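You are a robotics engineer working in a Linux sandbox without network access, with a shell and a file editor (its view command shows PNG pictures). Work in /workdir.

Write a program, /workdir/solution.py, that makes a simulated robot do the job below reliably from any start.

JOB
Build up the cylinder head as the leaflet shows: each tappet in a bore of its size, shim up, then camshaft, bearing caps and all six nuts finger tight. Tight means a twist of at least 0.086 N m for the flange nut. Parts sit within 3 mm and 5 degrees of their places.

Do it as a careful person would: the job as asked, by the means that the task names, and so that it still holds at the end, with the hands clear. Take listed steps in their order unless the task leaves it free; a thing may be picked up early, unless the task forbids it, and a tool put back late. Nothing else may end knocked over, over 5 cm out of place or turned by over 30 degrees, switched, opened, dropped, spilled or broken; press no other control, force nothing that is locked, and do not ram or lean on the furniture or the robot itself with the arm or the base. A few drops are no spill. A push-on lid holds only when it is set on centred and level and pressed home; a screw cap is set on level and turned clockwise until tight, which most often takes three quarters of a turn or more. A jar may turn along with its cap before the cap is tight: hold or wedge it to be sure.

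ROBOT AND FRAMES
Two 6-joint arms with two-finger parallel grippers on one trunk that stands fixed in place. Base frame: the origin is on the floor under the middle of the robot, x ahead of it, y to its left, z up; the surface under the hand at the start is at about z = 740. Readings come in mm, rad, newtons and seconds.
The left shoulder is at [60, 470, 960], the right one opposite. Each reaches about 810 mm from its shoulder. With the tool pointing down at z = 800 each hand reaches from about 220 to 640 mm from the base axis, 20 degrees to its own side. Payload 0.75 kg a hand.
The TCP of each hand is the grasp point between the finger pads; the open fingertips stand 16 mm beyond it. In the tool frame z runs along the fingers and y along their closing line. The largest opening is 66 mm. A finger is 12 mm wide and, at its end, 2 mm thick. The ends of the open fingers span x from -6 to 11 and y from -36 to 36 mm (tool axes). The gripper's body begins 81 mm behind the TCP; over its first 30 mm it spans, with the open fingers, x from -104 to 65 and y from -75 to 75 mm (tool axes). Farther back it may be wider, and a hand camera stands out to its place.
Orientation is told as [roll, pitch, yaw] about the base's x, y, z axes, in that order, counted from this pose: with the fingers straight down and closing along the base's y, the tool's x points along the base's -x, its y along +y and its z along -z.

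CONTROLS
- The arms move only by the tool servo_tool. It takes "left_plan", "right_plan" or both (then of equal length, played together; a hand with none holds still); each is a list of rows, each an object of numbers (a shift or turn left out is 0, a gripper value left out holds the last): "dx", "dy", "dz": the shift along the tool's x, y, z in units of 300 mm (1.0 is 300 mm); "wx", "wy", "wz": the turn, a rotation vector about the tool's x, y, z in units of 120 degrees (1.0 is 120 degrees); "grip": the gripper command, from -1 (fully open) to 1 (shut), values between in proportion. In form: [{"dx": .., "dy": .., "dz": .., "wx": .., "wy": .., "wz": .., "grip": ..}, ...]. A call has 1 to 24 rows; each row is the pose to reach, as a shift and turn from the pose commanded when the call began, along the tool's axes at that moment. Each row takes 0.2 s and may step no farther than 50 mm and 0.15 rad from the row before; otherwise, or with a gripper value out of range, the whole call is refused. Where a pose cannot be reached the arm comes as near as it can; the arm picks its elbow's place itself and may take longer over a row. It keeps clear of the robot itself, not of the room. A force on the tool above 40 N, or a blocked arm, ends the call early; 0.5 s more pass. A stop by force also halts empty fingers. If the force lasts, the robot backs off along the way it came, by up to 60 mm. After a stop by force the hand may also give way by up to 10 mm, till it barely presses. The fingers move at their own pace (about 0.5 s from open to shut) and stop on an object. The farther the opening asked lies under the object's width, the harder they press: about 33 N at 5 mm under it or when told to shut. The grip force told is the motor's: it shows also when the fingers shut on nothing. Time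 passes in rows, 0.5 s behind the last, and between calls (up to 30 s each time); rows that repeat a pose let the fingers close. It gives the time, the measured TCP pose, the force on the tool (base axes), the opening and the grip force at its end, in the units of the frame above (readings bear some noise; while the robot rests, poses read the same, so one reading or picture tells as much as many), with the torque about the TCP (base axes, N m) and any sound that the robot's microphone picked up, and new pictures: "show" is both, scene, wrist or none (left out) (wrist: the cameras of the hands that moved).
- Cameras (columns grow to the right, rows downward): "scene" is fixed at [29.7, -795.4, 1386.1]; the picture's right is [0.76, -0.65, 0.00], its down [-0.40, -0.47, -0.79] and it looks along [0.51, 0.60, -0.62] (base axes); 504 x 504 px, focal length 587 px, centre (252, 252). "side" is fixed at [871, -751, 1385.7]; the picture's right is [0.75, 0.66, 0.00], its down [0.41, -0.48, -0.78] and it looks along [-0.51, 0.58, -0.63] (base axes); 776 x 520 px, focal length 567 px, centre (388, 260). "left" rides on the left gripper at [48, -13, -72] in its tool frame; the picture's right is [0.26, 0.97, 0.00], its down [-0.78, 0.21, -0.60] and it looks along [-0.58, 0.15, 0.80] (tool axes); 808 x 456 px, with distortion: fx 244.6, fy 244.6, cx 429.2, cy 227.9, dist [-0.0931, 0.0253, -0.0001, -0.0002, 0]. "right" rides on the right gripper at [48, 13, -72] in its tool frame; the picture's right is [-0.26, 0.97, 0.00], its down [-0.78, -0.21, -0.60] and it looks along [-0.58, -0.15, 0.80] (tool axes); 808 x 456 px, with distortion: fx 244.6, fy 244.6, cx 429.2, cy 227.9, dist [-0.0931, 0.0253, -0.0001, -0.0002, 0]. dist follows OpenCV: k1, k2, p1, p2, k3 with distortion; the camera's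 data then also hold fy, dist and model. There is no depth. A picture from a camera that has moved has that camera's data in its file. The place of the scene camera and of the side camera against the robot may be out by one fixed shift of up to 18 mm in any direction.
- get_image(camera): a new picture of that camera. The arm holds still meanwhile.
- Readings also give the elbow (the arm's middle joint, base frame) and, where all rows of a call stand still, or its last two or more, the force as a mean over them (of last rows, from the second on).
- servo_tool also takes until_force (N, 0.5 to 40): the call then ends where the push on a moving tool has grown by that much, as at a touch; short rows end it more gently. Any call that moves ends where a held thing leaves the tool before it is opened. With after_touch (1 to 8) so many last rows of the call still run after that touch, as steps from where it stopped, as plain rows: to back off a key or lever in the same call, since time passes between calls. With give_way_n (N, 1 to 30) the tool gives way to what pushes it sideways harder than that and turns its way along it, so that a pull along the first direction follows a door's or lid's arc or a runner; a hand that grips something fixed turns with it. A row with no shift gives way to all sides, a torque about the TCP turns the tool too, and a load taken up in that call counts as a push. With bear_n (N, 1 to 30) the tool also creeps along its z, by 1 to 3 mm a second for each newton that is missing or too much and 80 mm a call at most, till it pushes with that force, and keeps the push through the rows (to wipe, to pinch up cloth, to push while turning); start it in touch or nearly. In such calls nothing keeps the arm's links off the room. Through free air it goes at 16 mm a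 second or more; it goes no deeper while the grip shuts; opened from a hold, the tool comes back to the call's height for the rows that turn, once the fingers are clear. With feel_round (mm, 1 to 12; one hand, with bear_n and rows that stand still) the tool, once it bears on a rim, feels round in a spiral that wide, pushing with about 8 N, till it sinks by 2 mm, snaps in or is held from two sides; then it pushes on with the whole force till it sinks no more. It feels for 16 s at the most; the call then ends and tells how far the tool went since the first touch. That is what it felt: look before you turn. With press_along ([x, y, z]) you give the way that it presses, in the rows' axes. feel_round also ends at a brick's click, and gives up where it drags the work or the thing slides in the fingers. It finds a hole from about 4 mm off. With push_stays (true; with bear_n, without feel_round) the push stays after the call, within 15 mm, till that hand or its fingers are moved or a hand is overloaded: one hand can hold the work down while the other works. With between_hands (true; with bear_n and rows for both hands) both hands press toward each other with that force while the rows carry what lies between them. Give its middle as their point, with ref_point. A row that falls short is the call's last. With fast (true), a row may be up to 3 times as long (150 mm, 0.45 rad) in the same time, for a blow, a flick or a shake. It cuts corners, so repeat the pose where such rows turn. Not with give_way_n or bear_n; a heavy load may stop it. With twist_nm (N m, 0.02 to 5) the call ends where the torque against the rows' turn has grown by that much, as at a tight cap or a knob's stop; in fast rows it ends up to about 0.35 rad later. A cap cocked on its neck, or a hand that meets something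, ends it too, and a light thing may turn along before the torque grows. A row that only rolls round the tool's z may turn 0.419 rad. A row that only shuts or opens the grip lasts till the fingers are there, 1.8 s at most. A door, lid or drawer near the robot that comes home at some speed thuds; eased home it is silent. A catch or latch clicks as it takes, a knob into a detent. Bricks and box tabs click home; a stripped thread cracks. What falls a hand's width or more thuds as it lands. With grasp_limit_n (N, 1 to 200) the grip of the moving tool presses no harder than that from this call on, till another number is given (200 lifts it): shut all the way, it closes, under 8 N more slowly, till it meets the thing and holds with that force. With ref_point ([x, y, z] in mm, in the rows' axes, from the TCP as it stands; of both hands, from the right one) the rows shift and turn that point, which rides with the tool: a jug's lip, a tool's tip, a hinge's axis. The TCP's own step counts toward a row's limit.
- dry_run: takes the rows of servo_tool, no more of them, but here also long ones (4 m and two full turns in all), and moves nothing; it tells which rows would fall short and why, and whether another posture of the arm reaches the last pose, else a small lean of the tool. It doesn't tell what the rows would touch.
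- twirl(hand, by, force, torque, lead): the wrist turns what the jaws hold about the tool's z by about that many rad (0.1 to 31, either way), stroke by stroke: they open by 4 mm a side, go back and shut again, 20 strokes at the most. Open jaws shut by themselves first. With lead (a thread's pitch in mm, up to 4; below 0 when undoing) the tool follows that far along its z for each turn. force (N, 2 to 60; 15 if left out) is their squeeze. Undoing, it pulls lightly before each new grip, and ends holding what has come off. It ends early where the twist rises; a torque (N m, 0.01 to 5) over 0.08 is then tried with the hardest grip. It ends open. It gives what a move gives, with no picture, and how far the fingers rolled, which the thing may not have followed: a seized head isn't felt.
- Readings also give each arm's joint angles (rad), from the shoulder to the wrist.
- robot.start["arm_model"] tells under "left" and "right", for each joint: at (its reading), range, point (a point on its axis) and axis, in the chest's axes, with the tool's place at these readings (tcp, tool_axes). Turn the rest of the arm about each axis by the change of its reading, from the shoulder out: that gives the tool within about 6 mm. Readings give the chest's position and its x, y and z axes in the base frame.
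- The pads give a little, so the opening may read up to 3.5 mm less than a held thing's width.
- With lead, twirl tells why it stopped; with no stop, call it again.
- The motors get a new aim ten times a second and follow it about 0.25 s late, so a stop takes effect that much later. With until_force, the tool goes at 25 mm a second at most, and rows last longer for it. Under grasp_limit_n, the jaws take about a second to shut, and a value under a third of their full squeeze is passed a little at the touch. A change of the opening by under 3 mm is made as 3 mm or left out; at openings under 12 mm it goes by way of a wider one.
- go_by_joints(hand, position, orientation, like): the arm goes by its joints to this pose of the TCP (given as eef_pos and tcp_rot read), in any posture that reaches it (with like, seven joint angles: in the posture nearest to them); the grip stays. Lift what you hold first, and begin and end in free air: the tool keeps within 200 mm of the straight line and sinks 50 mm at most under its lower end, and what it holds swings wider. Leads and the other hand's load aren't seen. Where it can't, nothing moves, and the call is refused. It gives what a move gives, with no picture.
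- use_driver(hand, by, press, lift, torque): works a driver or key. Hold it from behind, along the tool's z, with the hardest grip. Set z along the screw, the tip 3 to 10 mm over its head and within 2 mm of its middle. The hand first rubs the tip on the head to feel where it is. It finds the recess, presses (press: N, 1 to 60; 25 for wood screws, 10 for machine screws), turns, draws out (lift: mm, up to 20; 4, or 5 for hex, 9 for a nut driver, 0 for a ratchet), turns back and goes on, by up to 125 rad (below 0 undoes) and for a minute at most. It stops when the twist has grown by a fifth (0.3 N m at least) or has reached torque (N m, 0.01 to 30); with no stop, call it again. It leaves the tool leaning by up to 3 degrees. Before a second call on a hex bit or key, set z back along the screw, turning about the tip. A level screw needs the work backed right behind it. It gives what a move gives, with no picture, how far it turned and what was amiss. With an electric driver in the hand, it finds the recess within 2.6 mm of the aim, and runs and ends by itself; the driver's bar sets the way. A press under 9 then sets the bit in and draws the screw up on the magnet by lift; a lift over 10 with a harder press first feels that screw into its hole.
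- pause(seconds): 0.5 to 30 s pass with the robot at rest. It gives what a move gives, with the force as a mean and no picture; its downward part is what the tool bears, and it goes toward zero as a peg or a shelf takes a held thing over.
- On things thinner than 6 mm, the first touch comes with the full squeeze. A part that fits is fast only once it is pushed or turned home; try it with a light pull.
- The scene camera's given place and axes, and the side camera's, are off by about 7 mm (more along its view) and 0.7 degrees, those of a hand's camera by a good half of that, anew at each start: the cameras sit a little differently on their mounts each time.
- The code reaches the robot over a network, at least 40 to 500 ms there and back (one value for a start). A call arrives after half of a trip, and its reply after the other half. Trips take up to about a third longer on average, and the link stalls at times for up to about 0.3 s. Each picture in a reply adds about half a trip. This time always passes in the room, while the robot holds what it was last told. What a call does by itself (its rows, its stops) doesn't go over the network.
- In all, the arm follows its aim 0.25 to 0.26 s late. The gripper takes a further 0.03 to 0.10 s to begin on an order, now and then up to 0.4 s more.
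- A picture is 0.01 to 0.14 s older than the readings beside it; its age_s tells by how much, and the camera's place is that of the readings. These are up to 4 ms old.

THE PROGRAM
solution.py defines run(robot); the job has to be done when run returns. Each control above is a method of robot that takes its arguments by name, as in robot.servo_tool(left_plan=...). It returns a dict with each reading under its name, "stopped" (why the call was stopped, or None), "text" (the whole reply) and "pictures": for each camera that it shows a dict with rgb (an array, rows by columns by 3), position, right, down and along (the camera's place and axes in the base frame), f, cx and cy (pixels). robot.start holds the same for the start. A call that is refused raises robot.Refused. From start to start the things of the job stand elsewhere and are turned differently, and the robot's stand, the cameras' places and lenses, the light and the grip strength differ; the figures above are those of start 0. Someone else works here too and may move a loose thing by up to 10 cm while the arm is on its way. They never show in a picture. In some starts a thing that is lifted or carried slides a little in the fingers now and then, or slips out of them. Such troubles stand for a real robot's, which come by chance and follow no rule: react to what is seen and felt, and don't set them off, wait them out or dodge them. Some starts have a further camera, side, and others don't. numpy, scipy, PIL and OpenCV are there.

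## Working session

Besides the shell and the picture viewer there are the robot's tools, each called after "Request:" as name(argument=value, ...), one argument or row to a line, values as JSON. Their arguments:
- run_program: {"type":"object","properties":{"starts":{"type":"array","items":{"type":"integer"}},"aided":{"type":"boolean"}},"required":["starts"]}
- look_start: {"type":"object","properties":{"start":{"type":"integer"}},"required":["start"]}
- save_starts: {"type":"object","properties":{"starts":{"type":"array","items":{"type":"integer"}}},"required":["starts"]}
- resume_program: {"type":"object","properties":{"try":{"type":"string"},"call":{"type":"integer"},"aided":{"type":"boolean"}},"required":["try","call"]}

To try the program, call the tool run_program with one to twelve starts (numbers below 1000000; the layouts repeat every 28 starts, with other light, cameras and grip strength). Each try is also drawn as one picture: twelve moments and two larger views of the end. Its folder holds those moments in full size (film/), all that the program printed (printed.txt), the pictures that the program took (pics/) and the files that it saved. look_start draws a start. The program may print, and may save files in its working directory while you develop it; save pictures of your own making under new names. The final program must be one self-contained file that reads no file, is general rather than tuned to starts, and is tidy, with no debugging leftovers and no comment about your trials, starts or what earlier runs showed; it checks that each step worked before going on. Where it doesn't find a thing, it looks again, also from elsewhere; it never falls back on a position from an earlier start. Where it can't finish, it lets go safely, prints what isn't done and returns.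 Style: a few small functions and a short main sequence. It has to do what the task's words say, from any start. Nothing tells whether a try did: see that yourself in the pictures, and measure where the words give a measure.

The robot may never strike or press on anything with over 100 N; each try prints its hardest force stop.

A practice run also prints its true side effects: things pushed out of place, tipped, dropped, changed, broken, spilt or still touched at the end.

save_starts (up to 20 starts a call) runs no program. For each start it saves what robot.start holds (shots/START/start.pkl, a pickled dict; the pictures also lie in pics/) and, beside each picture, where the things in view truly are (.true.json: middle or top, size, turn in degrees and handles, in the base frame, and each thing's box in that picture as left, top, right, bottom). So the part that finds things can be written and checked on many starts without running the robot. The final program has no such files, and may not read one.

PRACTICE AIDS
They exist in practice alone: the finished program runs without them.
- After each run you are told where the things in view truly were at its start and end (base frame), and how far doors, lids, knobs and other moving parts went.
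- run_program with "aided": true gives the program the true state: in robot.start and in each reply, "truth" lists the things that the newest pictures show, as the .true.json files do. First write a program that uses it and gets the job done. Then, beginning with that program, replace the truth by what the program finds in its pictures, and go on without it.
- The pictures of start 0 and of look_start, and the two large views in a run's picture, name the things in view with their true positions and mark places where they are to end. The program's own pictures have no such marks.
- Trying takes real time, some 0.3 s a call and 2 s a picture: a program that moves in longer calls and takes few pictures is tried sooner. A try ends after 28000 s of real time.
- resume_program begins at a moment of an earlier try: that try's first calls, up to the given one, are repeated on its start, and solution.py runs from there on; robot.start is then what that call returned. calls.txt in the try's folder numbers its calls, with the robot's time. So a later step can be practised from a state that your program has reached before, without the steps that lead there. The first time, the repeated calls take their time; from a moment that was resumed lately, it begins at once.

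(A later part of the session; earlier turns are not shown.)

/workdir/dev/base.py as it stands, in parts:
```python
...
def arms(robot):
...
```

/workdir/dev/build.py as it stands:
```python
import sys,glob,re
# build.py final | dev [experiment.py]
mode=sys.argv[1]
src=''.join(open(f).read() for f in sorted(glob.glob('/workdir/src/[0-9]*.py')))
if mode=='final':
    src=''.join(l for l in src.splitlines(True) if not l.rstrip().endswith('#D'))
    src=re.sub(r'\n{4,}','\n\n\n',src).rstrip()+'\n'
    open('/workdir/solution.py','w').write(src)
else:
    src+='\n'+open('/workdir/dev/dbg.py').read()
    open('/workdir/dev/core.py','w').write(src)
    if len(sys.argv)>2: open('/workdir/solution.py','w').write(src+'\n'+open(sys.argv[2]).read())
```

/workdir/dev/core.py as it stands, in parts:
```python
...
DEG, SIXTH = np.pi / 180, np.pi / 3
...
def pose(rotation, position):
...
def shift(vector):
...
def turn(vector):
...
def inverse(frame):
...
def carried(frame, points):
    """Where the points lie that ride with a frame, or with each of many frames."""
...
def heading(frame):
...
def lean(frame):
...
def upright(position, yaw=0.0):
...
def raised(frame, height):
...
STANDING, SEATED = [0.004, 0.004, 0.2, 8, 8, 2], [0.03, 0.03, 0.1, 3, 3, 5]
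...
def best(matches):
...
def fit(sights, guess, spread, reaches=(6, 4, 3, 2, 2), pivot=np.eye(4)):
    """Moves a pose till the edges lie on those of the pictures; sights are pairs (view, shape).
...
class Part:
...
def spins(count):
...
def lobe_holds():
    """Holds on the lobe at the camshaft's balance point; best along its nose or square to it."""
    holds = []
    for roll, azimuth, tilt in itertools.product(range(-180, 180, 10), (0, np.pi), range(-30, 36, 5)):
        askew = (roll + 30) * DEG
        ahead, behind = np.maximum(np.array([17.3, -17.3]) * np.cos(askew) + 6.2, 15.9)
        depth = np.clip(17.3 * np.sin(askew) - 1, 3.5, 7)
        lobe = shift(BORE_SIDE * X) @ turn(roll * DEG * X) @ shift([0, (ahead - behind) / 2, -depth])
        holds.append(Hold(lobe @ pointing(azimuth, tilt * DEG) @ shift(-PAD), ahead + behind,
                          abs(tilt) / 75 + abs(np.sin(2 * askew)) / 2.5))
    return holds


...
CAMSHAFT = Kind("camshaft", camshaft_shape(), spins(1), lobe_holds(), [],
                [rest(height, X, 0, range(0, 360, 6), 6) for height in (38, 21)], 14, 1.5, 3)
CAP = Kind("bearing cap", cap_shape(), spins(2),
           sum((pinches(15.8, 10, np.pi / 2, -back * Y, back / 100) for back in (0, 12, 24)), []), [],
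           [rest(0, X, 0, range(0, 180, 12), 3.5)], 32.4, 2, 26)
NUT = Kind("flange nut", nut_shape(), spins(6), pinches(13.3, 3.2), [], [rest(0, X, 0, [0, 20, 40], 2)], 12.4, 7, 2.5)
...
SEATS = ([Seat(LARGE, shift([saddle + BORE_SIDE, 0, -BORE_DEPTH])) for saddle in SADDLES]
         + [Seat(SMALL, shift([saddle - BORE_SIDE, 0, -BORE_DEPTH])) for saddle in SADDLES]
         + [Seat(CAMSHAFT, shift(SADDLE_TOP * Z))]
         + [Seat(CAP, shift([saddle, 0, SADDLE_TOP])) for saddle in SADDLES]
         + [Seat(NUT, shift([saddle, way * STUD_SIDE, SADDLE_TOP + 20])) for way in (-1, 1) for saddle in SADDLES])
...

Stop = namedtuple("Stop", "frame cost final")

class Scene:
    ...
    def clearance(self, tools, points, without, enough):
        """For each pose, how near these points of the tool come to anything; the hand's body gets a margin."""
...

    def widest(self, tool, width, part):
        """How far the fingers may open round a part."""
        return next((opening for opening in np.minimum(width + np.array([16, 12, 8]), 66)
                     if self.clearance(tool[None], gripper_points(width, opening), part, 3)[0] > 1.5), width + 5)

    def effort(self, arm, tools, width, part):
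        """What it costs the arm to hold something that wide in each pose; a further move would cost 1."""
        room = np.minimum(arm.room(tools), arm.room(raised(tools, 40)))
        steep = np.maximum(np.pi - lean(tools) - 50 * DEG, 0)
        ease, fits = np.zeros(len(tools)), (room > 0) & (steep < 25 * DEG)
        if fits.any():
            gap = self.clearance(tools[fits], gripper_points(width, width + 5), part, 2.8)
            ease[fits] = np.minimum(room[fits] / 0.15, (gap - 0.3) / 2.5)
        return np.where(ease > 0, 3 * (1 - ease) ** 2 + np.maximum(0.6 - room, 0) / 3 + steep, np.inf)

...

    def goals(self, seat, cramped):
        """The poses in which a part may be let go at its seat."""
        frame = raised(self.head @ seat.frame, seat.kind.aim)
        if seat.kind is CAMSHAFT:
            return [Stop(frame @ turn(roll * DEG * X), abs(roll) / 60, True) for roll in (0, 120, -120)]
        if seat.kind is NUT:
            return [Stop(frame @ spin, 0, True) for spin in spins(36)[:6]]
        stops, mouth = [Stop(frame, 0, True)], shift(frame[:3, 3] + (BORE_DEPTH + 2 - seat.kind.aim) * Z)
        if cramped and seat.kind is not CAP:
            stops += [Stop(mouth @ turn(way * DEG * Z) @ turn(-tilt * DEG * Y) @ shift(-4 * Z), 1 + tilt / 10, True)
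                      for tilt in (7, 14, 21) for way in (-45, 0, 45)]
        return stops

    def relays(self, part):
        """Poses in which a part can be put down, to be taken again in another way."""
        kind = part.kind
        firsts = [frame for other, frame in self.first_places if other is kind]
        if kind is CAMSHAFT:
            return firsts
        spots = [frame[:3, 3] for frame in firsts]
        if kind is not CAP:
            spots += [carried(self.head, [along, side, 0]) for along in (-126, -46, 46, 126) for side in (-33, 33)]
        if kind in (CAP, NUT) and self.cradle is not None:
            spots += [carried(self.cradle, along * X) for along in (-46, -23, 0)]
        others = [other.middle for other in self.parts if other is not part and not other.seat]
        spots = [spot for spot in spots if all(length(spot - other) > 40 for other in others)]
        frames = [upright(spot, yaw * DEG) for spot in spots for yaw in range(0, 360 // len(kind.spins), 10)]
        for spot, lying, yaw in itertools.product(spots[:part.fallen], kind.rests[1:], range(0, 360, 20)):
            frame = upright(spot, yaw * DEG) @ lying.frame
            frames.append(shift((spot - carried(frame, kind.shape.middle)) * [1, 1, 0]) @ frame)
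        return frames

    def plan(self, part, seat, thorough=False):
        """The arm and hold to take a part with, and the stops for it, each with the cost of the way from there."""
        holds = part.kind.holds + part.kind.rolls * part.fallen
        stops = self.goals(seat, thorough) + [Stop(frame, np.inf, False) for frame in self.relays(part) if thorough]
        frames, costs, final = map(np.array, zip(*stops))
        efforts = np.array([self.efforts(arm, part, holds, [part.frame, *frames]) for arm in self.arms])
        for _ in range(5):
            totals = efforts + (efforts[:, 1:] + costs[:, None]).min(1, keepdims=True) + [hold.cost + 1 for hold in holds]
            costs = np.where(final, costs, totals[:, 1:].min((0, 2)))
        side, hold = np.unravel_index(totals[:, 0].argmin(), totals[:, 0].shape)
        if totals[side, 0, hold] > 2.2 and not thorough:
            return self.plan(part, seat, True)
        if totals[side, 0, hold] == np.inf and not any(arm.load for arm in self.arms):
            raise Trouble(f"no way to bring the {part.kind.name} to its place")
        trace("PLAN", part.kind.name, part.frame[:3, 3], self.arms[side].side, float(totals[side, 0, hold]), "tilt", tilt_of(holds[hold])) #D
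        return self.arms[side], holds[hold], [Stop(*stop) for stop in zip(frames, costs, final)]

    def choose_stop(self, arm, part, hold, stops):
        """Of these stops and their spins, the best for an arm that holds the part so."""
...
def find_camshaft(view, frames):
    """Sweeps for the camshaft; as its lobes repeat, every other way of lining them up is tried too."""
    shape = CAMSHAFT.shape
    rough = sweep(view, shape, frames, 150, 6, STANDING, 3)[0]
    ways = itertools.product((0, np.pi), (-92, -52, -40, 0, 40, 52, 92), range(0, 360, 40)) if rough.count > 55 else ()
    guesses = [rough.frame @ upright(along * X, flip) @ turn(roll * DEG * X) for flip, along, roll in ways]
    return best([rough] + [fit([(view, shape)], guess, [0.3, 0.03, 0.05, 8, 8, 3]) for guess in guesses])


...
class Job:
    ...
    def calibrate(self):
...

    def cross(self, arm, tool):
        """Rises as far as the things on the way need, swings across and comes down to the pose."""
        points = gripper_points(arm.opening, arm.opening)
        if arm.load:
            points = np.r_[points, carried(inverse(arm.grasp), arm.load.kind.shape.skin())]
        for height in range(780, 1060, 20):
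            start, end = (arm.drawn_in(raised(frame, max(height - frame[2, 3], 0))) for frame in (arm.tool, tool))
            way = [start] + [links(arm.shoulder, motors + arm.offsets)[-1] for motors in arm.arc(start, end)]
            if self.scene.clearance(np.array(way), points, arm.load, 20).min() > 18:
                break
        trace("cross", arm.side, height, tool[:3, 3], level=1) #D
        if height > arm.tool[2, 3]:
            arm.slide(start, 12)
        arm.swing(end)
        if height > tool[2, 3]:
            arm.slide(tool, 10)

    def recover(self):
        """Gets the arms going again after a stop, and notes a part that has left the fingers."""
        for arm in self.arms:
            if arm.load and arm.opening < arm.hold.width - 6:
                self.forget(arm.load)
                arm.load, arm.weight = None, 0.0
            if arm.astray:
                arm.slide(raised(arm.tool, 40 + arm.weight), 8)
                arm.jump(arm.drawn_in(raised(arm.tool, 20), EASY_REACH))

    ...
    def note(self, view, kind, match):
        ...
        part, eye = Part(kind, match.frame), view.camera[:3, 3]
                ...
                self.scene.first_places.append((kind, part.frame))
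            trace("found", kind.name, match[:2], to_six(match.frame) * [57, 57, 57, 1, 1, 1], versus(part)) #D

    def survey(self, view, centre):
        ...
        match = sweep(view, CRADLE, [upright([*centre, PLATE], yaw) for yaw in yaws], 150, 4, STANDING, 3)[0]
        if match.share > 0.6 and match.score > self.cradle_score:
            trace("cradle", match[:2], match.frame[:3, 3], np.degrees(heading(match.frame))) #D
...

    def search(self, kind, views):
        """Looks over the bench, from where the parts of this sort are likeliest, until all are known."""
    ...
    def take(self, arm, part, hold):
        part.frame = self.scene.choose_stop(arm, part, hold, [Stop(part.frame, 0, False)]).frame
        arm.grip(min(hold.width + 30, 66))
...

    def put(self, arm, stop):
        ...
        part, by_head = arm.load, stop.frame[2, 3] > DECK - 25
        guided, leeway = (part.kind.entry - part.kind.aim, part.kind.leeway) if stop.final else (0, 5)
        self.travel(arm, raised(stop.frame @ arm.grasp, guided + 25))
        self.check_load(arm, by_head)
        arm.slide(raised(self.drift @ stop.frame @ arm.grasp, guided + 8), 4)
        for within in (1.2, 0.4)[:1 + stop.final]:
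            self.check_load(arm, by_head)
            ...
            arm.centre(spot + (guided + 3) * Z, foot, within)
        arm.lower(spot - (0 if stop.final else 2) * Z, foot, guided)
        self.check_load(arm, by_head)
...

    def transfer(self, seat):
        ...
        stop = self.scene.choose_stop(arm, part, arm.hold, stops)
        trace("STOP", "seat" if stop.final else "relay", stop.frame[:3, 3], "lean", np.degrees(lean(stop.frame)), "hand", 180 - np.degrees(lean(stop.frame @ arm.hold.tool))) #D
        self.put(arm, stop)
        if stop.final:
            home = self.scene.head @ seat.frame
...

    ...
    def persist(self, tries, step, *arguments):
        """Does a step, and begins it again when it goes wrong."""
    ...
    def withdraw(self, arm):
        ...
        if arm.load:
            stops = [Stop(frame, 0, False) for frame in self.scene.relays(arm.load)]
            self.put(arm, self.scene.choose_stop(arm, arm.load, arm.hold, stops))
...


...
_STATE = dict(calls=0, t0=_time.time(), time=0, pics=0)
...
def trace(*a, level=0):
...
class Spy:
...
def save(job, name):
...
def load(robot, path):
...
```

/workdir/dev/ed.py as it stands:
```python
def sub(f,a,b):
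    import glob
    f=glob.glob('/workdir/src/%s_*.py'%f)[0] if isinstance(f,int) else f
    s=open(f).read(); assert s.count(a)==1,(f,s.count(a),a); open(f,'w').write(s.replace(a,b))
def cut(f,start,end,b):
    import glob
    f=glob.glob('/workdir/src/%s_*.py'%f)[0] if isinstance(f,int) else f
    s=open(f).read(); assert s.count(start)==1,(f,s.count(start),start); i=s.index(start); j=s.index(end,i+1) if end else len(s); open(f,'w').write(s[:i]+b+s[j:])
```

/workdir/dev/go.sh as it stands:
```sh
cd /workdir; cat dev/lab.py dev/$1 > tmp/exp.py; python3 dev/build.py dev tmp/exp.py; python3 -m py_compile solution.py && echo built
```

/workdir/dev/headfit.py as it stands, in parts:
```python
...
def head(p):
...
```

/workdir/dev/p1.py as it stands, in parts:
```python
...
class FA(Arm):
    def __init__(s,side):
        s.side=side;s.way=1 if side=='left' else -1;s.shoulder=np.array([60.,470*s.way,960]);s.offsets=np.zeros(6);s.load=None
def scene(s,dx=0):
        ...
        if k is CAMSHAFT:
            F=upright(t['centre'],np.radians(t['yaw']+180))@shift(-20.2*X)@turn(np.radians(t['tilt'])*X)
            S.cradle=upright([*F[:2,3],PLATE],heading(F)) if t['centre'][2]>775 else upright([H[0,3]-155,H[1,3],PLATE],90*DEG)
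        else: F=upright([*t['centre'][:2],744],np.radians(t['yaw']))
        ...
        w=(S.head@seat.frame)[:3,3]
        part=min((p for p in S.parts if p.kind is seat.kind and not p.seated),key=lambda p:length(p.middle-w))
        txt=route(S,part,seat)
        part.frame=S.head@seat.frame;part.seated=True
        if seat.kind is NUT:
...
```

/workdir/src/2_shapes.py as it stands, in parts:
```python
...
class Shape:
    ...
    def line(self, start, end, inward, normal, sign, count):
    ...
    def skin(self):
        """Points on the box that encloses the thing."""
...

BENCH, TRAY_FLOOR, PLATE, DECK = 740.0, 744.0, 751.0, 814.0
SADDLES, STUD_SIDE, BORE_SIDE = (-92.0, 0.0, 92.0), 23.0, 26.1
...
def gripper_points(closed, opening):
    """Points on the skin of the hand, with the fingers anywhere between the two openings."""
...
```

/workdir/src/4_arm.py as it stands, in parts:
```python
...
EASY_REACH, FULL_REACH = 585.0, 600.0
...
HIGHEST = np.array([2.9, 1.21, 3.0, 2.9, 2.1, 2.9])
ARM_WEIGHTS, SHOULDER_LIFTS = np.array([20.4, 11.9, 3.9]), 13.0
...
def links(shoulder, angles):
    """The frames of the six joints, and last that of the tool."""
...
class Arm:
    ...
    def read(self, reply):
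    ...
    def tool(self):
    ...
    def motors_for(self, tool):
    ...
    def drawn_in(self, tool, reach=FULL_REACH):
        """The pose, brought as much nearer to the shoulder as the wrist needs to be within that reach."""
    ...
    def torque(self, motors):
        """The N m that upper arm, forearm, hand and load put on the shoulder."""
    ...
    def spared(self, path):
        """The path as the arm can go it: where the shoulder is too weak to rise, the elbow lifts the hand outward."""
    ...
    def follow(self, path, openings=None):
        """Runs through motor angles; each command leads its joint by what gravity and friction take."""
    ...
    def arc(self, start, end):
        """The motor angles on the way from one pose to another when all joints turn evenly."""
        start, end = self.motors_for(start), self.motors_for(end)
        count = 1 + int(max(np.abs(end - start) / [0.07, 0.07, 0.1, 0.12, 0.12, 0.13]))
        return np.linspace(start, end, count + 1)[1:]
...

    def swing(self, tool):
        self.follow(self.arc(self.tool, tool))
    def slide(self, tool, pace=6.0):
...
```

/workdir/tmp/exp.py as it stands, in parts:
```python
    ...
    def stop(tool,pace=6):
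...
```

View /workdir/tmp/z.png

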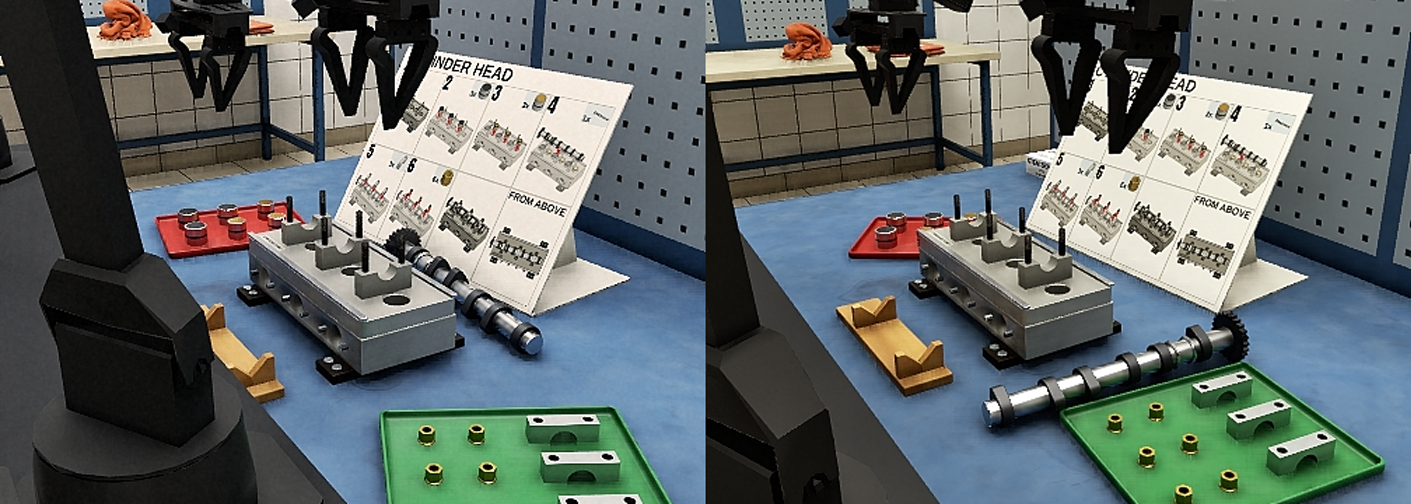

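```bash
cd /workdir/dev && cat > ../tmp/e1.py <<'EOF'
from ed import *
sub(6,'''            return firsts
''','''            return firsts + [raised(self.cradle, CRADLED) @ turn(roll * DEG * X)
                             for roll in range(0, 360, 10) if self.cradle is not None]
''')
sub(2,'BENCH, TRAY_FLOOR, PLATE, DECK = 740.0, 744.0, 751.0, 814.0','BENCH, PLATE, DECK, CRADLED = 740.0, 751.0, 814.0, 28.5')
sub(6,'abs(roll) / 60, True)','abs(roll) / 30, True)')
sub(5,'range(-30, 36, 5)):\n        askew','range(-45, 46, 5)):\n        askew')
sub(7,'if match.share > 0.6 and match.score > self.cradle_score','if match.share > 0.8 and match.score > self.cradle_score')
sub(7,'''            trace("found",''','''            if kind is CAMSHAFT and abs(part.frame[2, 3] - PLATE - CRADLED) < 7:
                self.scene.cradle = upright([*part.frame[:2, 3], PLATE], heading(part.frame))
            trace("found",''')
EOF
PYTHONPATH=. python3 ../tmp/e1.py; grep -n TRAY_FLOOR ../src/*; python3 build.py dev
sed -i 's/not p.seated/not p.seat/; s/part.seated=True/part.seat=seat/; s/s.load=None$/s.load=None;s.weight=0/' p1.py
python3 - <<'EOF'
s=open('p1.py').read()
s=s.replace("turn(np.radians(t['tilt'])*X)","turn(np.radians({1:126,4:-33}.get(s,0))*X)").replace("upright([H[0,3]-155,H[1,3],PLATE],90*DEG)","upright([H[0,3]-167,H[1,3]-10,PLATE],90*DEG)")
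open('p1.py','w').write(s)
EOF
cat > p3.py <<'EOF'
from p1 import *
def cam_scene(s):
    S=scene(s)
    for seat in SEATS[:6]:
        p=next(p for p in S.parts if p.kind is seat.kind and not p.seat);p.frame=S.head@seat.frame;p.seat=seat
    return S,next(p for p in S.parts if p.kind is CAMSHAFT)
def desc(tool,F):
    d=tool[:3,2];ax=F[:3,0];return 't%d r%d'%(round(np.degrees(np.arcsin(d@ax))),round(np.degrees(np.arctan2(d@np.cross(ax,Z),-d[2]))))
if __name__=='__main__':
  for s in map(int,sys.argv[1:]):
    S,part=cam_scene(s);t0=time.time();txt=''
    try:
        for k in range(5):
            arm,h,stops=S.plan(part,SEATS[6]);st=S.choose_stop(arm,part,h,stops);p,q=part.frame@h.tool,st.frame@h.tool
            e=S.effort(arm,np.array([p,q]),h.width,part);arm.weight=13
            m0=arm.motors_for(p);m1=arm.motors_for(arm.drawn_in(raised(q,50)))
            txt+=' | %s %s->%s e%.1f,%.1f T%.1f,%.1f rise%.2f'%(arm.side[0],desc(p,part.frame),desc(q,st.frame).split()[1],*e,arm.torque(m0),arm.torque(m1),m0[1]-m1[1]);arm.weight=0
            if st.final: txt+=' lean%d'%np.degrees(lean(st.frame));break
            part.frame=st.frame
    except Trouble: txt+='XXX'
    print(s,S.head[:2,3].round(),txt,'%.0fs'%(time.time()-t0),flush=True)
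EOF
(python3 p3.py $(seq 0 13) > ../tmp/a.txt & python3 p3.py $(seq 14 27) > ../tmp/b.txt; wait; cat ../tmp/a.txt ../tmp/b.txt)
```

```text
0 [ 500. -160.]  | r t0 r20->r20 e0.1,0.0 T12.5,15.0 rise-0.04 lean0 9s
1 [ 400. -110.]  | r t0 r4->r10 e0.1,0.0 T16.9,14.4 rise0.49 lean119 32s
2 [450. -60.]  | r t10 r-10->r-10 e0.0,1.0 T14.0,16.9 rise-0.32 lean0 30s
3 [ 500. -111.]  | r t0 r20->r20 e0.1,0.0 T12.4,16.1 rise-0.19 lean0 11s
4 [451. -10.]  | r t5 r13->r-20 e0.0,0.1 T13.5,15.3 rise-0.11 | l t-15 r-10->r-10 e0.7,0.2 T14.6,17.1 rise-0.29 lean0 68s
5 [ 500. -110.]  | r t0 r10->r10 e0.0,0.1 T12.9,16.5 rise-0.26 lean0 8s
6 [550. -60.]  | r t10 r20->r20 e0.1,0.1 T15.0,18.0 rise-0.25 lean0 6s
7 [500.  41.]  | l t0 r20->r20 e0.0,0.1 T14.1,16.5 rise-0.10 lean0 9s
8 [550. -60.]  | r t10 r20->r20 e0.1,0.1 T13.4,18.0 rise-0.39 lean0 6s
9 [ 450. -110.]  | r t5 r-20->r-20 e0.0,1.5 T13.6,16.3 rise-0.32 lean0 25s
10 [500.  40.]  | l t0 r10->r10 e0.0,0.1 T14.0,16.9 rise-0.23 lean0 8s
11 [ 600. -110.]  | r t10 r20->r20 e0.1,0.1 T14.6,18.2 rise-0.35 lean0 4s
12 [600. -10.]  | l t0 r30->r10 e0.1,0.1 T16.0,16.4 rise-0.03 | l t-35 r0->r20 e0.2,0.1 T15.7,18.8 rise-0.21 lean0 27s
13 [550. -60.]  | r t10 r20->r20 e0.1,0.1 T13.7,18.0 rise-0.37 lean0 6s
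14 [ 600. -110.]  | r t10 r20->r20 e0.1,0.1 T15.1,18.2 rise-0.30 lean0 5s
15 [500.  39.]  | l t0 r20->r20 e0.0,0.1 T14.4,16.5 rise-0.09 lean0 10s
16 [ 550. -110.]  | r t0 r20->r20 e0.1,0.1 T13.6,17.3 rise-0.29 lean0 8s
17 [500. -10.]  | l t-5 r20->r20 e0.1,0.1 T14.9,17.5 rise-0.20 lean0 8s
18 [550. -12.]  | l t-15 r20->r20 e0.1,0.1 T15.7,18.2 rise-0.22 lean0 6s
19 [451. -63.]  | r t10 r-10->r-10 e0.0,1.0 T13.7,16.9 rise-0.34 lean0 33s
20 [ 500. -111.]  | r t0 r20->r20 e0.1,0.0 T13.6,16.1 rise-0.09 lean0 10s
21 [600.  40.]  | l t-15 r20->r20 e0.1,0.2 T16.6,18.4 rise-0.18 lean0 5s
22 [ 450. -110.]  | r t0 r-10->r-10 e0.0,0.1 T12.9,16.2 rise-0.31 lean0 10s
23 [600. -61.]  | r t10 r30->r30 e0.1,3.1 T14.5,18.8 rise-0.40 lean0 22s
24 [ 450. -160.]  | r t0 r-10->r-10 e0.0,0.1 T11.6,15.1 rise-0.24 lean0 12s
25 [600. -11.]  | l t0 r30->r10 e0.1,0.1 T16.3,16.8 rise-0.04 | l t-30 r0->r20 e0.1,0.3 T16.1,19.0 rise-0.23 lean0 23s
26 [450. -61.]  | r t5 r0->r0 e0.0,0.1 T13.4,16.7 rise-0.29 lean0 11s
27 [599.  -9.]  | l t0 r30->r10 e0.1,0.1 T16.3,16.7 rise-0.02 | l t-30 r0->r20 e0.1,0.1 T16.0,18.9 rise-0.24 lean0 22s
```

```bash
cd /workdir/dev && cat > p4.py <<'EOF'
from p3 import *
s=int(sys.argv[1]);S,part=cam_scene(s);G=S.goals(SEATS[6],True)[0].frame
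for arm in S.arms:
  for name,F in(('goal',G),('pick',part.frame)):
    T={}
    for h in CAMSHAFT.holds:
        t=F@h.tool;k=desc(t,F);a,b=[int(v[1:]) for v in k.split()]
        if not(0<=b<=60 and 0<=-a*arm.way): continue
        room=min(arm.room(t),arm.room(raised(t,40)));gap=S.clearance(t[None],gripper_points(h.width,h.width+5),part,9)[0]
        T.setdefault((a,b),[]).append((min(room/0.15,(gap-.3)/2.5),room,gap))
    print(arm.side,name)
    for b in range(10,61,10): print('  r%d'%b,' '.join('%3d:%5.2f/%-4.1f'%(a,*max(T[a,b])[1:]) for a in sorted({a for a,_ in T},key=abs)[1:] if (a,b) in T))
EOF
python3 p4.py 23
```

```text
left goal
  r10  -5:-0.22/7.4  -10:-0.22/7.0  -15:-0.22/6.7  -20:-0.22/6.4  -25:-0.22/6.2  -30:-0.22/6.0  -35:-0.22/5.8  -40:-0.22/5.2  -45:-0.22/2.7 
  r20  -5:-0.22/4.8  -10:-0.22/4.4  -15:-0.22/4.0  -20:-0.22/3.7  -25:-0.22/3.5  -30:-0.22/3.3  -35:-0.22/3.1  -40:-0.22/3.0  -45:-0.09/0.6 
  r30  -5:-0.22/0.7  -10:-0.22/0.3  -15:-0.22/0.1  -20:-0.22/0.0  -25:-0.22/0.0  -30:-0.02/0.0  -35: 0.10/0.0  -40: 0.12/0.0  -45: 0.12/0.0 
  r40  -5:-0.22/0.0  -10:-0.22/0.0  -15:-0.22/0.0  -20: 0.07/0.0  -25: 0.13/0.0  -30: 0.16/0.0  -35: 0.14/0.0  -40: 0.10/0.0  -45: 0.10/0.0 
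  r50  -5:-0.22/0.0  -10:-0.05/0.0  -15: 0.09/0.0  -20: 0.14/0.0  -25: 0.13/0.0  -30: 0.00/0.0  -35:-0.10/0.0  -40:-0.13/0.0  -45:-0.05/-0.3
  r60  -5:-0.08/0.0  -10: 0.01/0.0  -15: 0.09/0.0  -20: 0.14/0.0  -25: 0.06/0.0  -30:-0.05/0.0  -35:-0.16/0.0  -40:-0.18/-0.0 -45:-0.07/-1.5
left pick
  r10  -5:-0.22/5.8  -10:-0.22/5.0  -15: 0.04/2.4  -20: 0.10/1.9  -25: 0.17/0.6  -30: 0.22/0.0  -35: 0.24/0.0  -40: 0.25/0.0  -45: 0.25/0.0 
  r20  -5:-0.22/5.1  -10: 0.08/2.3  -15: 0.14/2.6  -20: 0.20/1.7  -25: 0.24/1.2  -30: 0.22/0.8  -35: 0.13/0.3  -40: 0.07/0.0  -45: 0.06/0.0 
  r30  -5: 0.07/3.2  -10: 0.13/3.7  -15: 0.19/2.5  -20: 0.24/1.5  -25: 0.18/0.8  -30: 0.04/0.1  -35:-0.08/0.0  -40:-0.14/0.0  -45:-0.07/0.0 
  r40  -5: 0.08/4.5  -10: 0.16/3.0  -15: 0.21/1.6  -20: 0.24/0.4  -25: 0.11/0.0  -30:-0.02/0.0  -35:-0.13/0.0  -40:-0.20/0.0  -45:-0.10/0.0 
  r50  -5: 0.08/3.2  -10: 0.15/2.7  -15: 0.20/1.5  -20: 0.24/0.4  -25: 0.17/0.0  -30: 0.08/0.0  -35: 0.01/0.0  -40: 0.00/0.0  -45:-0.15/0.0 
  r60  -5: 0.05/2.6  -10: 0.11/1.3  -15: 0.16/0.1  -20: 0.21/0.0  -25: 0.23/0.0  -30: 0.24/-0.6 -35: 0.20/-3.7 -40: 0.20/-6.9 -45:-0.02/-10.4
right goal
  r10   5:-0.22/7.1   10:-0.22/3.8   15:-0.22/0.5   20:-0.22/0.0   25:-0.22/0.0   30:-0.22/0.0   35:-0.00/0.0   40: 0.12/0.0   45: 0.14/0.0 
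  r20   5:-0.22/4.8   10:-0.22/4.4   15:-0.22/3.9   20: 0.02/0.0   25: 0.15/0.7   30: 0.22/0.0   35: 0.24/0.0   40: 0.24/0.0   45: 0.24/0.0 
  r30   5:-0.22/0.7   10: 0.06/0.3   15: 0.21/0.1   20: 0.27/0.0   25: 0.30/0.0   30: 0.29/0.0   35: 0.25/0.0   40: 0.24/0.0   45: 0.27/0.0 
  r40   5: 0.20/0.0   10: 0.26/0.0   15: 0.30/0.0   20: 0.21/0.0   25: 0.11/0.0   30: 0.03/0.0   35: 0.00/0.0   40: 0.04/0.0   45: 0.12/-3.6
  r50   5: 0.23/0.0   10: 0.28/0.0   15: 0.19/0.0   20: 0.06/0.0   25:-0.07/0.0   30:-0.19/0.0   35:-0.17/0.0   40:-0.06/0.0   45:-0.23/-6.0
  r60   5: 0.23/0.0   10: 0.28/0.0   15: 0.19/0.0   20: 0.09/0.0   25:-0.02/0.0   30:-0.09/0.0   35:-0.20/0.0   40:-0.02/-0.4  45: 0.08/-6.0
right pick
  r10   5: 0.40/7.6   10: 0.47/8.6   15: 0.38/8.1   20: 0.28/8.9   25: 0.21/8.7   30: 0.16/8.6   35: 0.16/8.5   40: 0.20/8.3   45: 0.26/8.3 
  r20   5: 0.44/5.8   10: 0.31/6.8   15: 0.19/7.9   20: 0.08/8.9   25:-0.02/8.7   30:-0.06/8.6   35:-0.02/8.3   40: 0.07/8.3   45: 0.16/8.3 
  r30   5: 0.35/5.7   10: 0.22/6.8   15: 0.09/7.6   20:-0.04/7.3   25:-0.17/7.1   30:-0.22/6.9   35:-0.12/6.9   40: 0.01/6.8   45: 0.14/5.2 
  r40   5: 0.35/5.1   10: 0.24/4.8   15: 0.14/4.5   20: 0.06/4.3   25:-0.02/4.1   30:-0.03/4.1   35:-0.18/3.8   40:-0.03/3.9   45: 0.14/2.9 
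  r50   5: 0.33/3.2   10: 0.36/3.0   15: 0.29/2.8   20: 0.23/2.6   25: 0.20/2.4   30: 0.20/2.3   35: 0.00/2.1   40:-0.21/2.0   45:-0.07/1.5 
  r60   5: 0.43/2.7   10: 0.45/2.5   15: 0.47/2.3   20: 0.44/2.2   25: 0.43/2.0   30: 0.28/-0.6  35: 0.08/-3.7  40:-0.10/-6.9  45:-0.22/-10.4
```

```bash
cd /workdir/dev && cat > ../tmp/e1.py <<'EOF'
from ed import *
sub(6,'Stop = namedtuple("Stop", "frame cost final")','''Stop = namedtuple("Stop", "frame cost guided", defaults=(0, 0))
Stop.__doc__ = "A pose to let a part go in; at its seat it has by then gone some way into a guide."''')
cut(6,'    def goals(self, seat, cramped):','    def relays','''    def goals(self, seat, cramped):
        """The stops at which a part may be let go at its seat."""
        frame, guided = raised(self.head @ seat.frame, seat.kind.aim), seat.kind.entry - seat.kind.aim
        if seat.kind is CAMSHAFT:
            return [Stop(raised(frame, drop) @ turn(roll * DEG * X), abs(roll) / 30 + drop / 6, guided - drop)
                    for roll in (0, 120, -120)[:1 + 2 * cramped] for drop in (0, 2.5, 5)]
        if seat.kind is NUT:
            return [Stop(frame @ spin, 0, guided) for spin in spins(36)[:6]]
        stops, mouth = [Stop(frame, 0, guided)], shift(frame[:3, 3] + (guided + 2) * Z)
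        if cramped and seat.kind is not CAP:
            stops += [Stop(mouth @ turn(way * DEG * Z) @ turn(-tilt * DEG * Y) @ shift(-4 * Z), 1 + tilt / 10, guided)
                      for tilt in (7, 14, 21) for way in (-45, 0, 45)]
        return stops

''')
sub(6,'Stop(frame, np.inf, False)','Stop(frame, np.inf)')
sub(6,'frames, costs, final = map','frames, costs, guided = map')
sub(6,'np.where(final, costs','np.where(guided, costs')
sub(6,'zip(frames, costs, final)','zip(frames, costs, guided)')
sub(7,'Stop(part.frame, 0, False)','Stop(part.frame)')
sub(7,'Stop(frame, 0, False)','Stop(frame)')
sub(7,'''        guided, leeway = (part.kind.entry - part.kind.aim, part.kind.leeway) if stop.final else (0, 5)
''','''        guided, leeway = stop.guided, part.kind.leeway if stop.guided else 5
        self.hoist(arm, stop.frame @ arm.grasp)
''')
sub(7,'(1.2, 0.4)[:1 + stop.final]','(1.2, 0.4) if guided else (1.2,)')
sub(7,'(0 if stop.final else 2)','(0 if guided else 2)')
sub(7,'"seat" if stop.final','"seat" if stop.guided')
sub(7,'        if stop.final:','        if stop.guided:')
cut(7,'    def cross(self, arm, tool):','    def recover','''    def cross(self, arm, tool):
        """Rises as far as the things on the way need, swings across and comes down to the pose."""
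        reach = EASY_REACH if arm.weight else FULL_REACH
        for height in range(780, 1060, 20):
            start, end = (arm.drawn_in(raised(end, max(height - end[2, 3], 0)), reach) for end in (arm.tool, tool))
            if self.scene.leeway(arm, [arm.motors_for(start), *arm.arc(start, end)]) > 18:
                break
        trace("cross", arm.side, height, tool[:3, 3], level=1) #D
        if height > arm.tool[2, 3]:
            arm.slide(start, 12)
        arm.swing(end)
        if height > tool[2, 3]:
            arm.slide(tool, 10)

    def hoist(self, arm, tool):
        """Where the shoulder is too weak to rise as far as this pose needs, lifts with the hand folded in."""
        if arm.motors_for(tool)[1] < arm.motors[1] - 0.04 and arm.torque(arm.motors) > SHOULDER_LIFTS:
            arm.slide(raised(arm.tool, 50))
            ways = [arm.folding(aside, slope, arm.motors_for(raised(tool, 80))[1])
                    for aside in np.arange(-6, 7) * 0.15 for slope in np.arange(4, 17) * 0.05]
            arm.follow(min(ways, key=lambda way: arm.torque(way[16]) - self.scene.leeway(arm, way)))

''')
sub(6,'''    def widest(self''','''    def leeway(self, arm, path):
        """How near the hand and its load come to anything on the way through these motor angles."""
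        points = gripper_points(arm.opening, arm.opening)
        if arm.load:
            points = np.r_[points, carried(inverse(arm.grasp), arm.load.kind.shape.skin())]
        tools = np.array([links(arm.shoulder, motors + arm.offsets)[-1] for motors in path])
        return self.clearance(tools, points, arm.load, 20).min()

    def widest(self''')
sub(4,'''    def swing(self, tool):''','''    def folding(self, aside, slope, lift):
        """The motor angles while the arm swings aside, folds the hand in under the forearm and slowly rises."""
        low, high = ([self.motors[0] + aside, angle, np.pi / 2 + slope - angle, 0, HIGHEST[4],
                      np.copysign(np.pi / 2, self.motors[5])] for angle in (self.motors[1], lift))
        return np.r_[np.linspace(self.motors, low, 16), np.linspace(low, high, 32)]

    def swing(self, tool):''')
sub(4,'/ [0.07, 0.07, 0.1, 0.12, 0.12, 0.13]','/ [0.07, 0.02 if self.weight else 0.07, 0.1, 0.12, 0.12, 0.13]')
EOF
PYTHONPATH=. python3 ../tmp/e1.py; python3 build.py dev; sed -i 's/st.final/st.guided/' p1.py p3.py
cat > p5.py <<'EOF'
from p3 import *
S,part=cam_scene(1);arm=S.arms[1];arm.weight=13
for h in CAMSHAFT.holds:
    t=part.frame@h.tool;d=desc(t,part.frame)
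    if d in('t0 r4','t0 r14','t0 r24','t10 r14','t10 r24'):
        e=S.effort(arm,t[None],h.width,part)[0]
        if not np.isfinite(e): print(d,'inf');continue
        arm.motors=arm.motors_for(t);arm.load=part;arm.grasp=h.tool;arm.opening=h.width
        arm.motors=arm.spared(arm.line(t,raised(t,85),6))[-1]
        print(d,'e%.1f'%e,arm.motors,arm.tool[:3,3])
        R=[]
        for aside in np.arange(-6,7)*.15:
            for slope in np.arange(4,17)*.05:
                w=arm.folding(aside,slope,.5);R.append((round(arm.torque(w[16]),1),round(S.leeway(arm,w)),round(aside,2),round(slope,2)))
        for g in(5,10,15,20): print('   ',g,min([r for r in R if r[1]>=g],default=None))
EOF
python3 p5.py | sed 's/np.float64//g' & python3 p3.py 12 23 25 27 11 21; wait
```

```text
t0 r24 inf
t10 r24 inf
t10 r24 inf
t0 r24 inf
t0 r14 e0.1 [ 0.66  0.92  0.79 -0.17  1.25 -0.8 ] [ 561.31 -123.53  857.22]
    5 ((13.1), 7, (-0.9), (0.45))
    10 ((13.4), 13, (-0.75), (0.4))
    15 ((13.6), 19, (-0.75), (0.35))
    20 ((13.8), 20, (-0.75), (0.3))
t10 r14 e0.1 [ 0.6   0.85  0.94 -0.01  1.05 -0.91] [ 568.45 -122.38  857.53]
    5 ((13.0), 5, (-0.9), (0.4))
    10 ((13.2), 15, (-0.75), (0.35))
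    15 ((13.2), 15, (-0.75), (0.35))
    20 ((13.9), 20, (-0.6), (0.2))
t10 r14 e0.1 [ 0.59  0.84  0.96 -0.01  1.04  2.22] [ 569.48 -127.85  856.52]
    5 ((13.0), 9, (-0.75), (0.4))
    10 ((13.2), 15, (-0.75), (0.35))
    15 ((13.2), 15, (-0.75), (0.35))
    20 ((13.9), 20, (-0.6), (0.2))
t0 r14 e0.1 [ 0.65  0.91  0.82 -0.17  1.24  2.33] [ 562.09 -128.87  857.22]
    5 ((13.1), 8, (-0.9), (0.45))
    10 ((13.3), 14, (-0.75), (0.4))
    15 ((13.5), 20, (-0.75), (0.35))
    20 ((13.5), 20, (-0.75), (0.35))
t0 r4 e0.1 [ 0.62  1.04  0.55 -0.04  1.5  -0.88] [ 554.2  -131.12  857.48]
    5 ((13.6), 5, (-0.75), (0.45))
    10 ((13.8), 10, (-0.75), (0.4))
    15 ((14.0), 16, (-0.75), (0.35))
    20 ((14.5), 20, (-0.6), (0.25))
t0 r4 e0.1 [ 0.61  1.02  0.59 -0.04  1.48  2.25] [ 555.2  -136.26  857.48]
    5 ((13.5), 5, (-0.9), (0.45))
    10 ((13.7), 10, (-0.9), (0.4))
    15 ((14.0), 19, (-0.75), (0.35))
    20 ((14.4), 20, (-0.75), (0.25))
12 [600. -10.]  | l t0 r30->r10 e0.1,0.1 T16.0,16.4 rise-0.03 | l t-35 r0->r20 e0.2,0.1 T15.7,18.8 rise-0.21 lean0 25s
23 [600. -61.]  | r t15 r30->r30 e0.7,0.3 T14.4,18.6 rise-0.34 lean0 16s
25 [600. -11.]  | l t0 r30->r10 e0.1,0.1 T16.3,16.8 rise-0.04 | l t-30 r0->r20 e0.1,0.3 T16.1,19.0 rise-0.23 lean0 23s
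27 [599.  -9.]  | l t-15 r30->r30 e0.2,0.9 T15.8,18.9 rise-0.30 lean0 22s
11 [ 600. -110.]  | r t10 r20->r20 e0.1,0.1 T14.6,18.2 rise-0.35 lean0 3s
21 [600.  40.]  | l t-15 r20->r20 e0.1,0.2 T16.6,18.4 rise-0.18 lean0 4s
```

```bash
cd /workdir/dev && cat > ../tmp/e1.py <<'EOF'
from ed import *
sub(7,'''    return best([rough] + [fit([(view, shape)], guess, [0.3, 0.03, 0.05, 8, 8, 3]) for guess in guesses])
''','''    found = best([rough] + [fit([(view, shape)], guess, [0.3, 0.03, 0.05, 8, 8, 3]) for guess in guesses])
    return best(fit([(view, shape)], found.frame @ spin, SEATED) for spin in spins(2))
''')
sub(6,'''        ease, fits = ''','''        strain = 3 * np.maximum(arm.motors_for(tools)[:, 1] - 0.8, 0) if part.kind is CAMSHAFT else 0
        ease, fits = ''')
sub(6,'/ 3 + steep, np.inf)','/ 3 + steep + strain, np.inf)')
EOF
PYTHONPATH=. python3 ../tmp/e1.py; python3 -c "
import pickle;d=pickle.load(open('/workdir/shots/0/start.pkl','rb'));print([j['range'] for j in d['arm_model']['right']['joints']] if 'joints' in d['arm_model']['right'] else d['arm_model']['right'])"
cat > y3.py <<'EOF'
_STATE.update(most=5,last=330)
def run(robot):
    robot=Spy(robot);job=Job(robot);job.calibrate()
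    for kind in (CAMSHAFT,CAP,NUT): job.search(kind,4)
    for seat in SEATS[:6]:
        p=Part(seat.kind,job.scene.head@seat.frame);p.seat=seat;job.scene.parts.append(p)
    save(job,'seat5')
    job.persist(5,job.fill,SEATS[6])
    trace('END')
EOF
sh go.sh y3.py
```

```text
{'at': [0.35413, -0.15952, 0.0, 1.55055, 0.0007, 1.75859, 0.35186], 'range': [[-3.05433, 3.05433], [-1.81514, 1.22173], [0.0, 0.0], [0.03491, 3.10669], [-3.05433, 3.05433], [-1.8326, 2.19911], [-3.05433, 3.05433]], 'point': [[60.0, -470.0, -48.0], [60.0, -470.0, 0.0], [60.0, -470.0, 0.0], [70.4, -466.1, 305.7], [255.0, -397.9, 341.4], [347.3, -363.8, 359.3], [346.5, -364.0, 254.6]], 'axis': [[0.0, 0.0, 1.0], [-0.3468, 0.9379, 0.0], [0.0, 0.0, 0.0], [-0.3468, 0.9379, 0.0], [0.9228, 0.3412, 0.1788], [-0.347, 0.9379, 0.0007], [-0.0077, -0.0021, -1.0]], 'slides': [False, False, False, False, False, False, False], 'tcp': [345.8, -364.2, 159.6], 'tool_axes': [[-1.0, -0.0016, 0.0069], [-0.0016, 1.0, -0.002], [-0.0069, -0.0021, -1.0]]}
built
```

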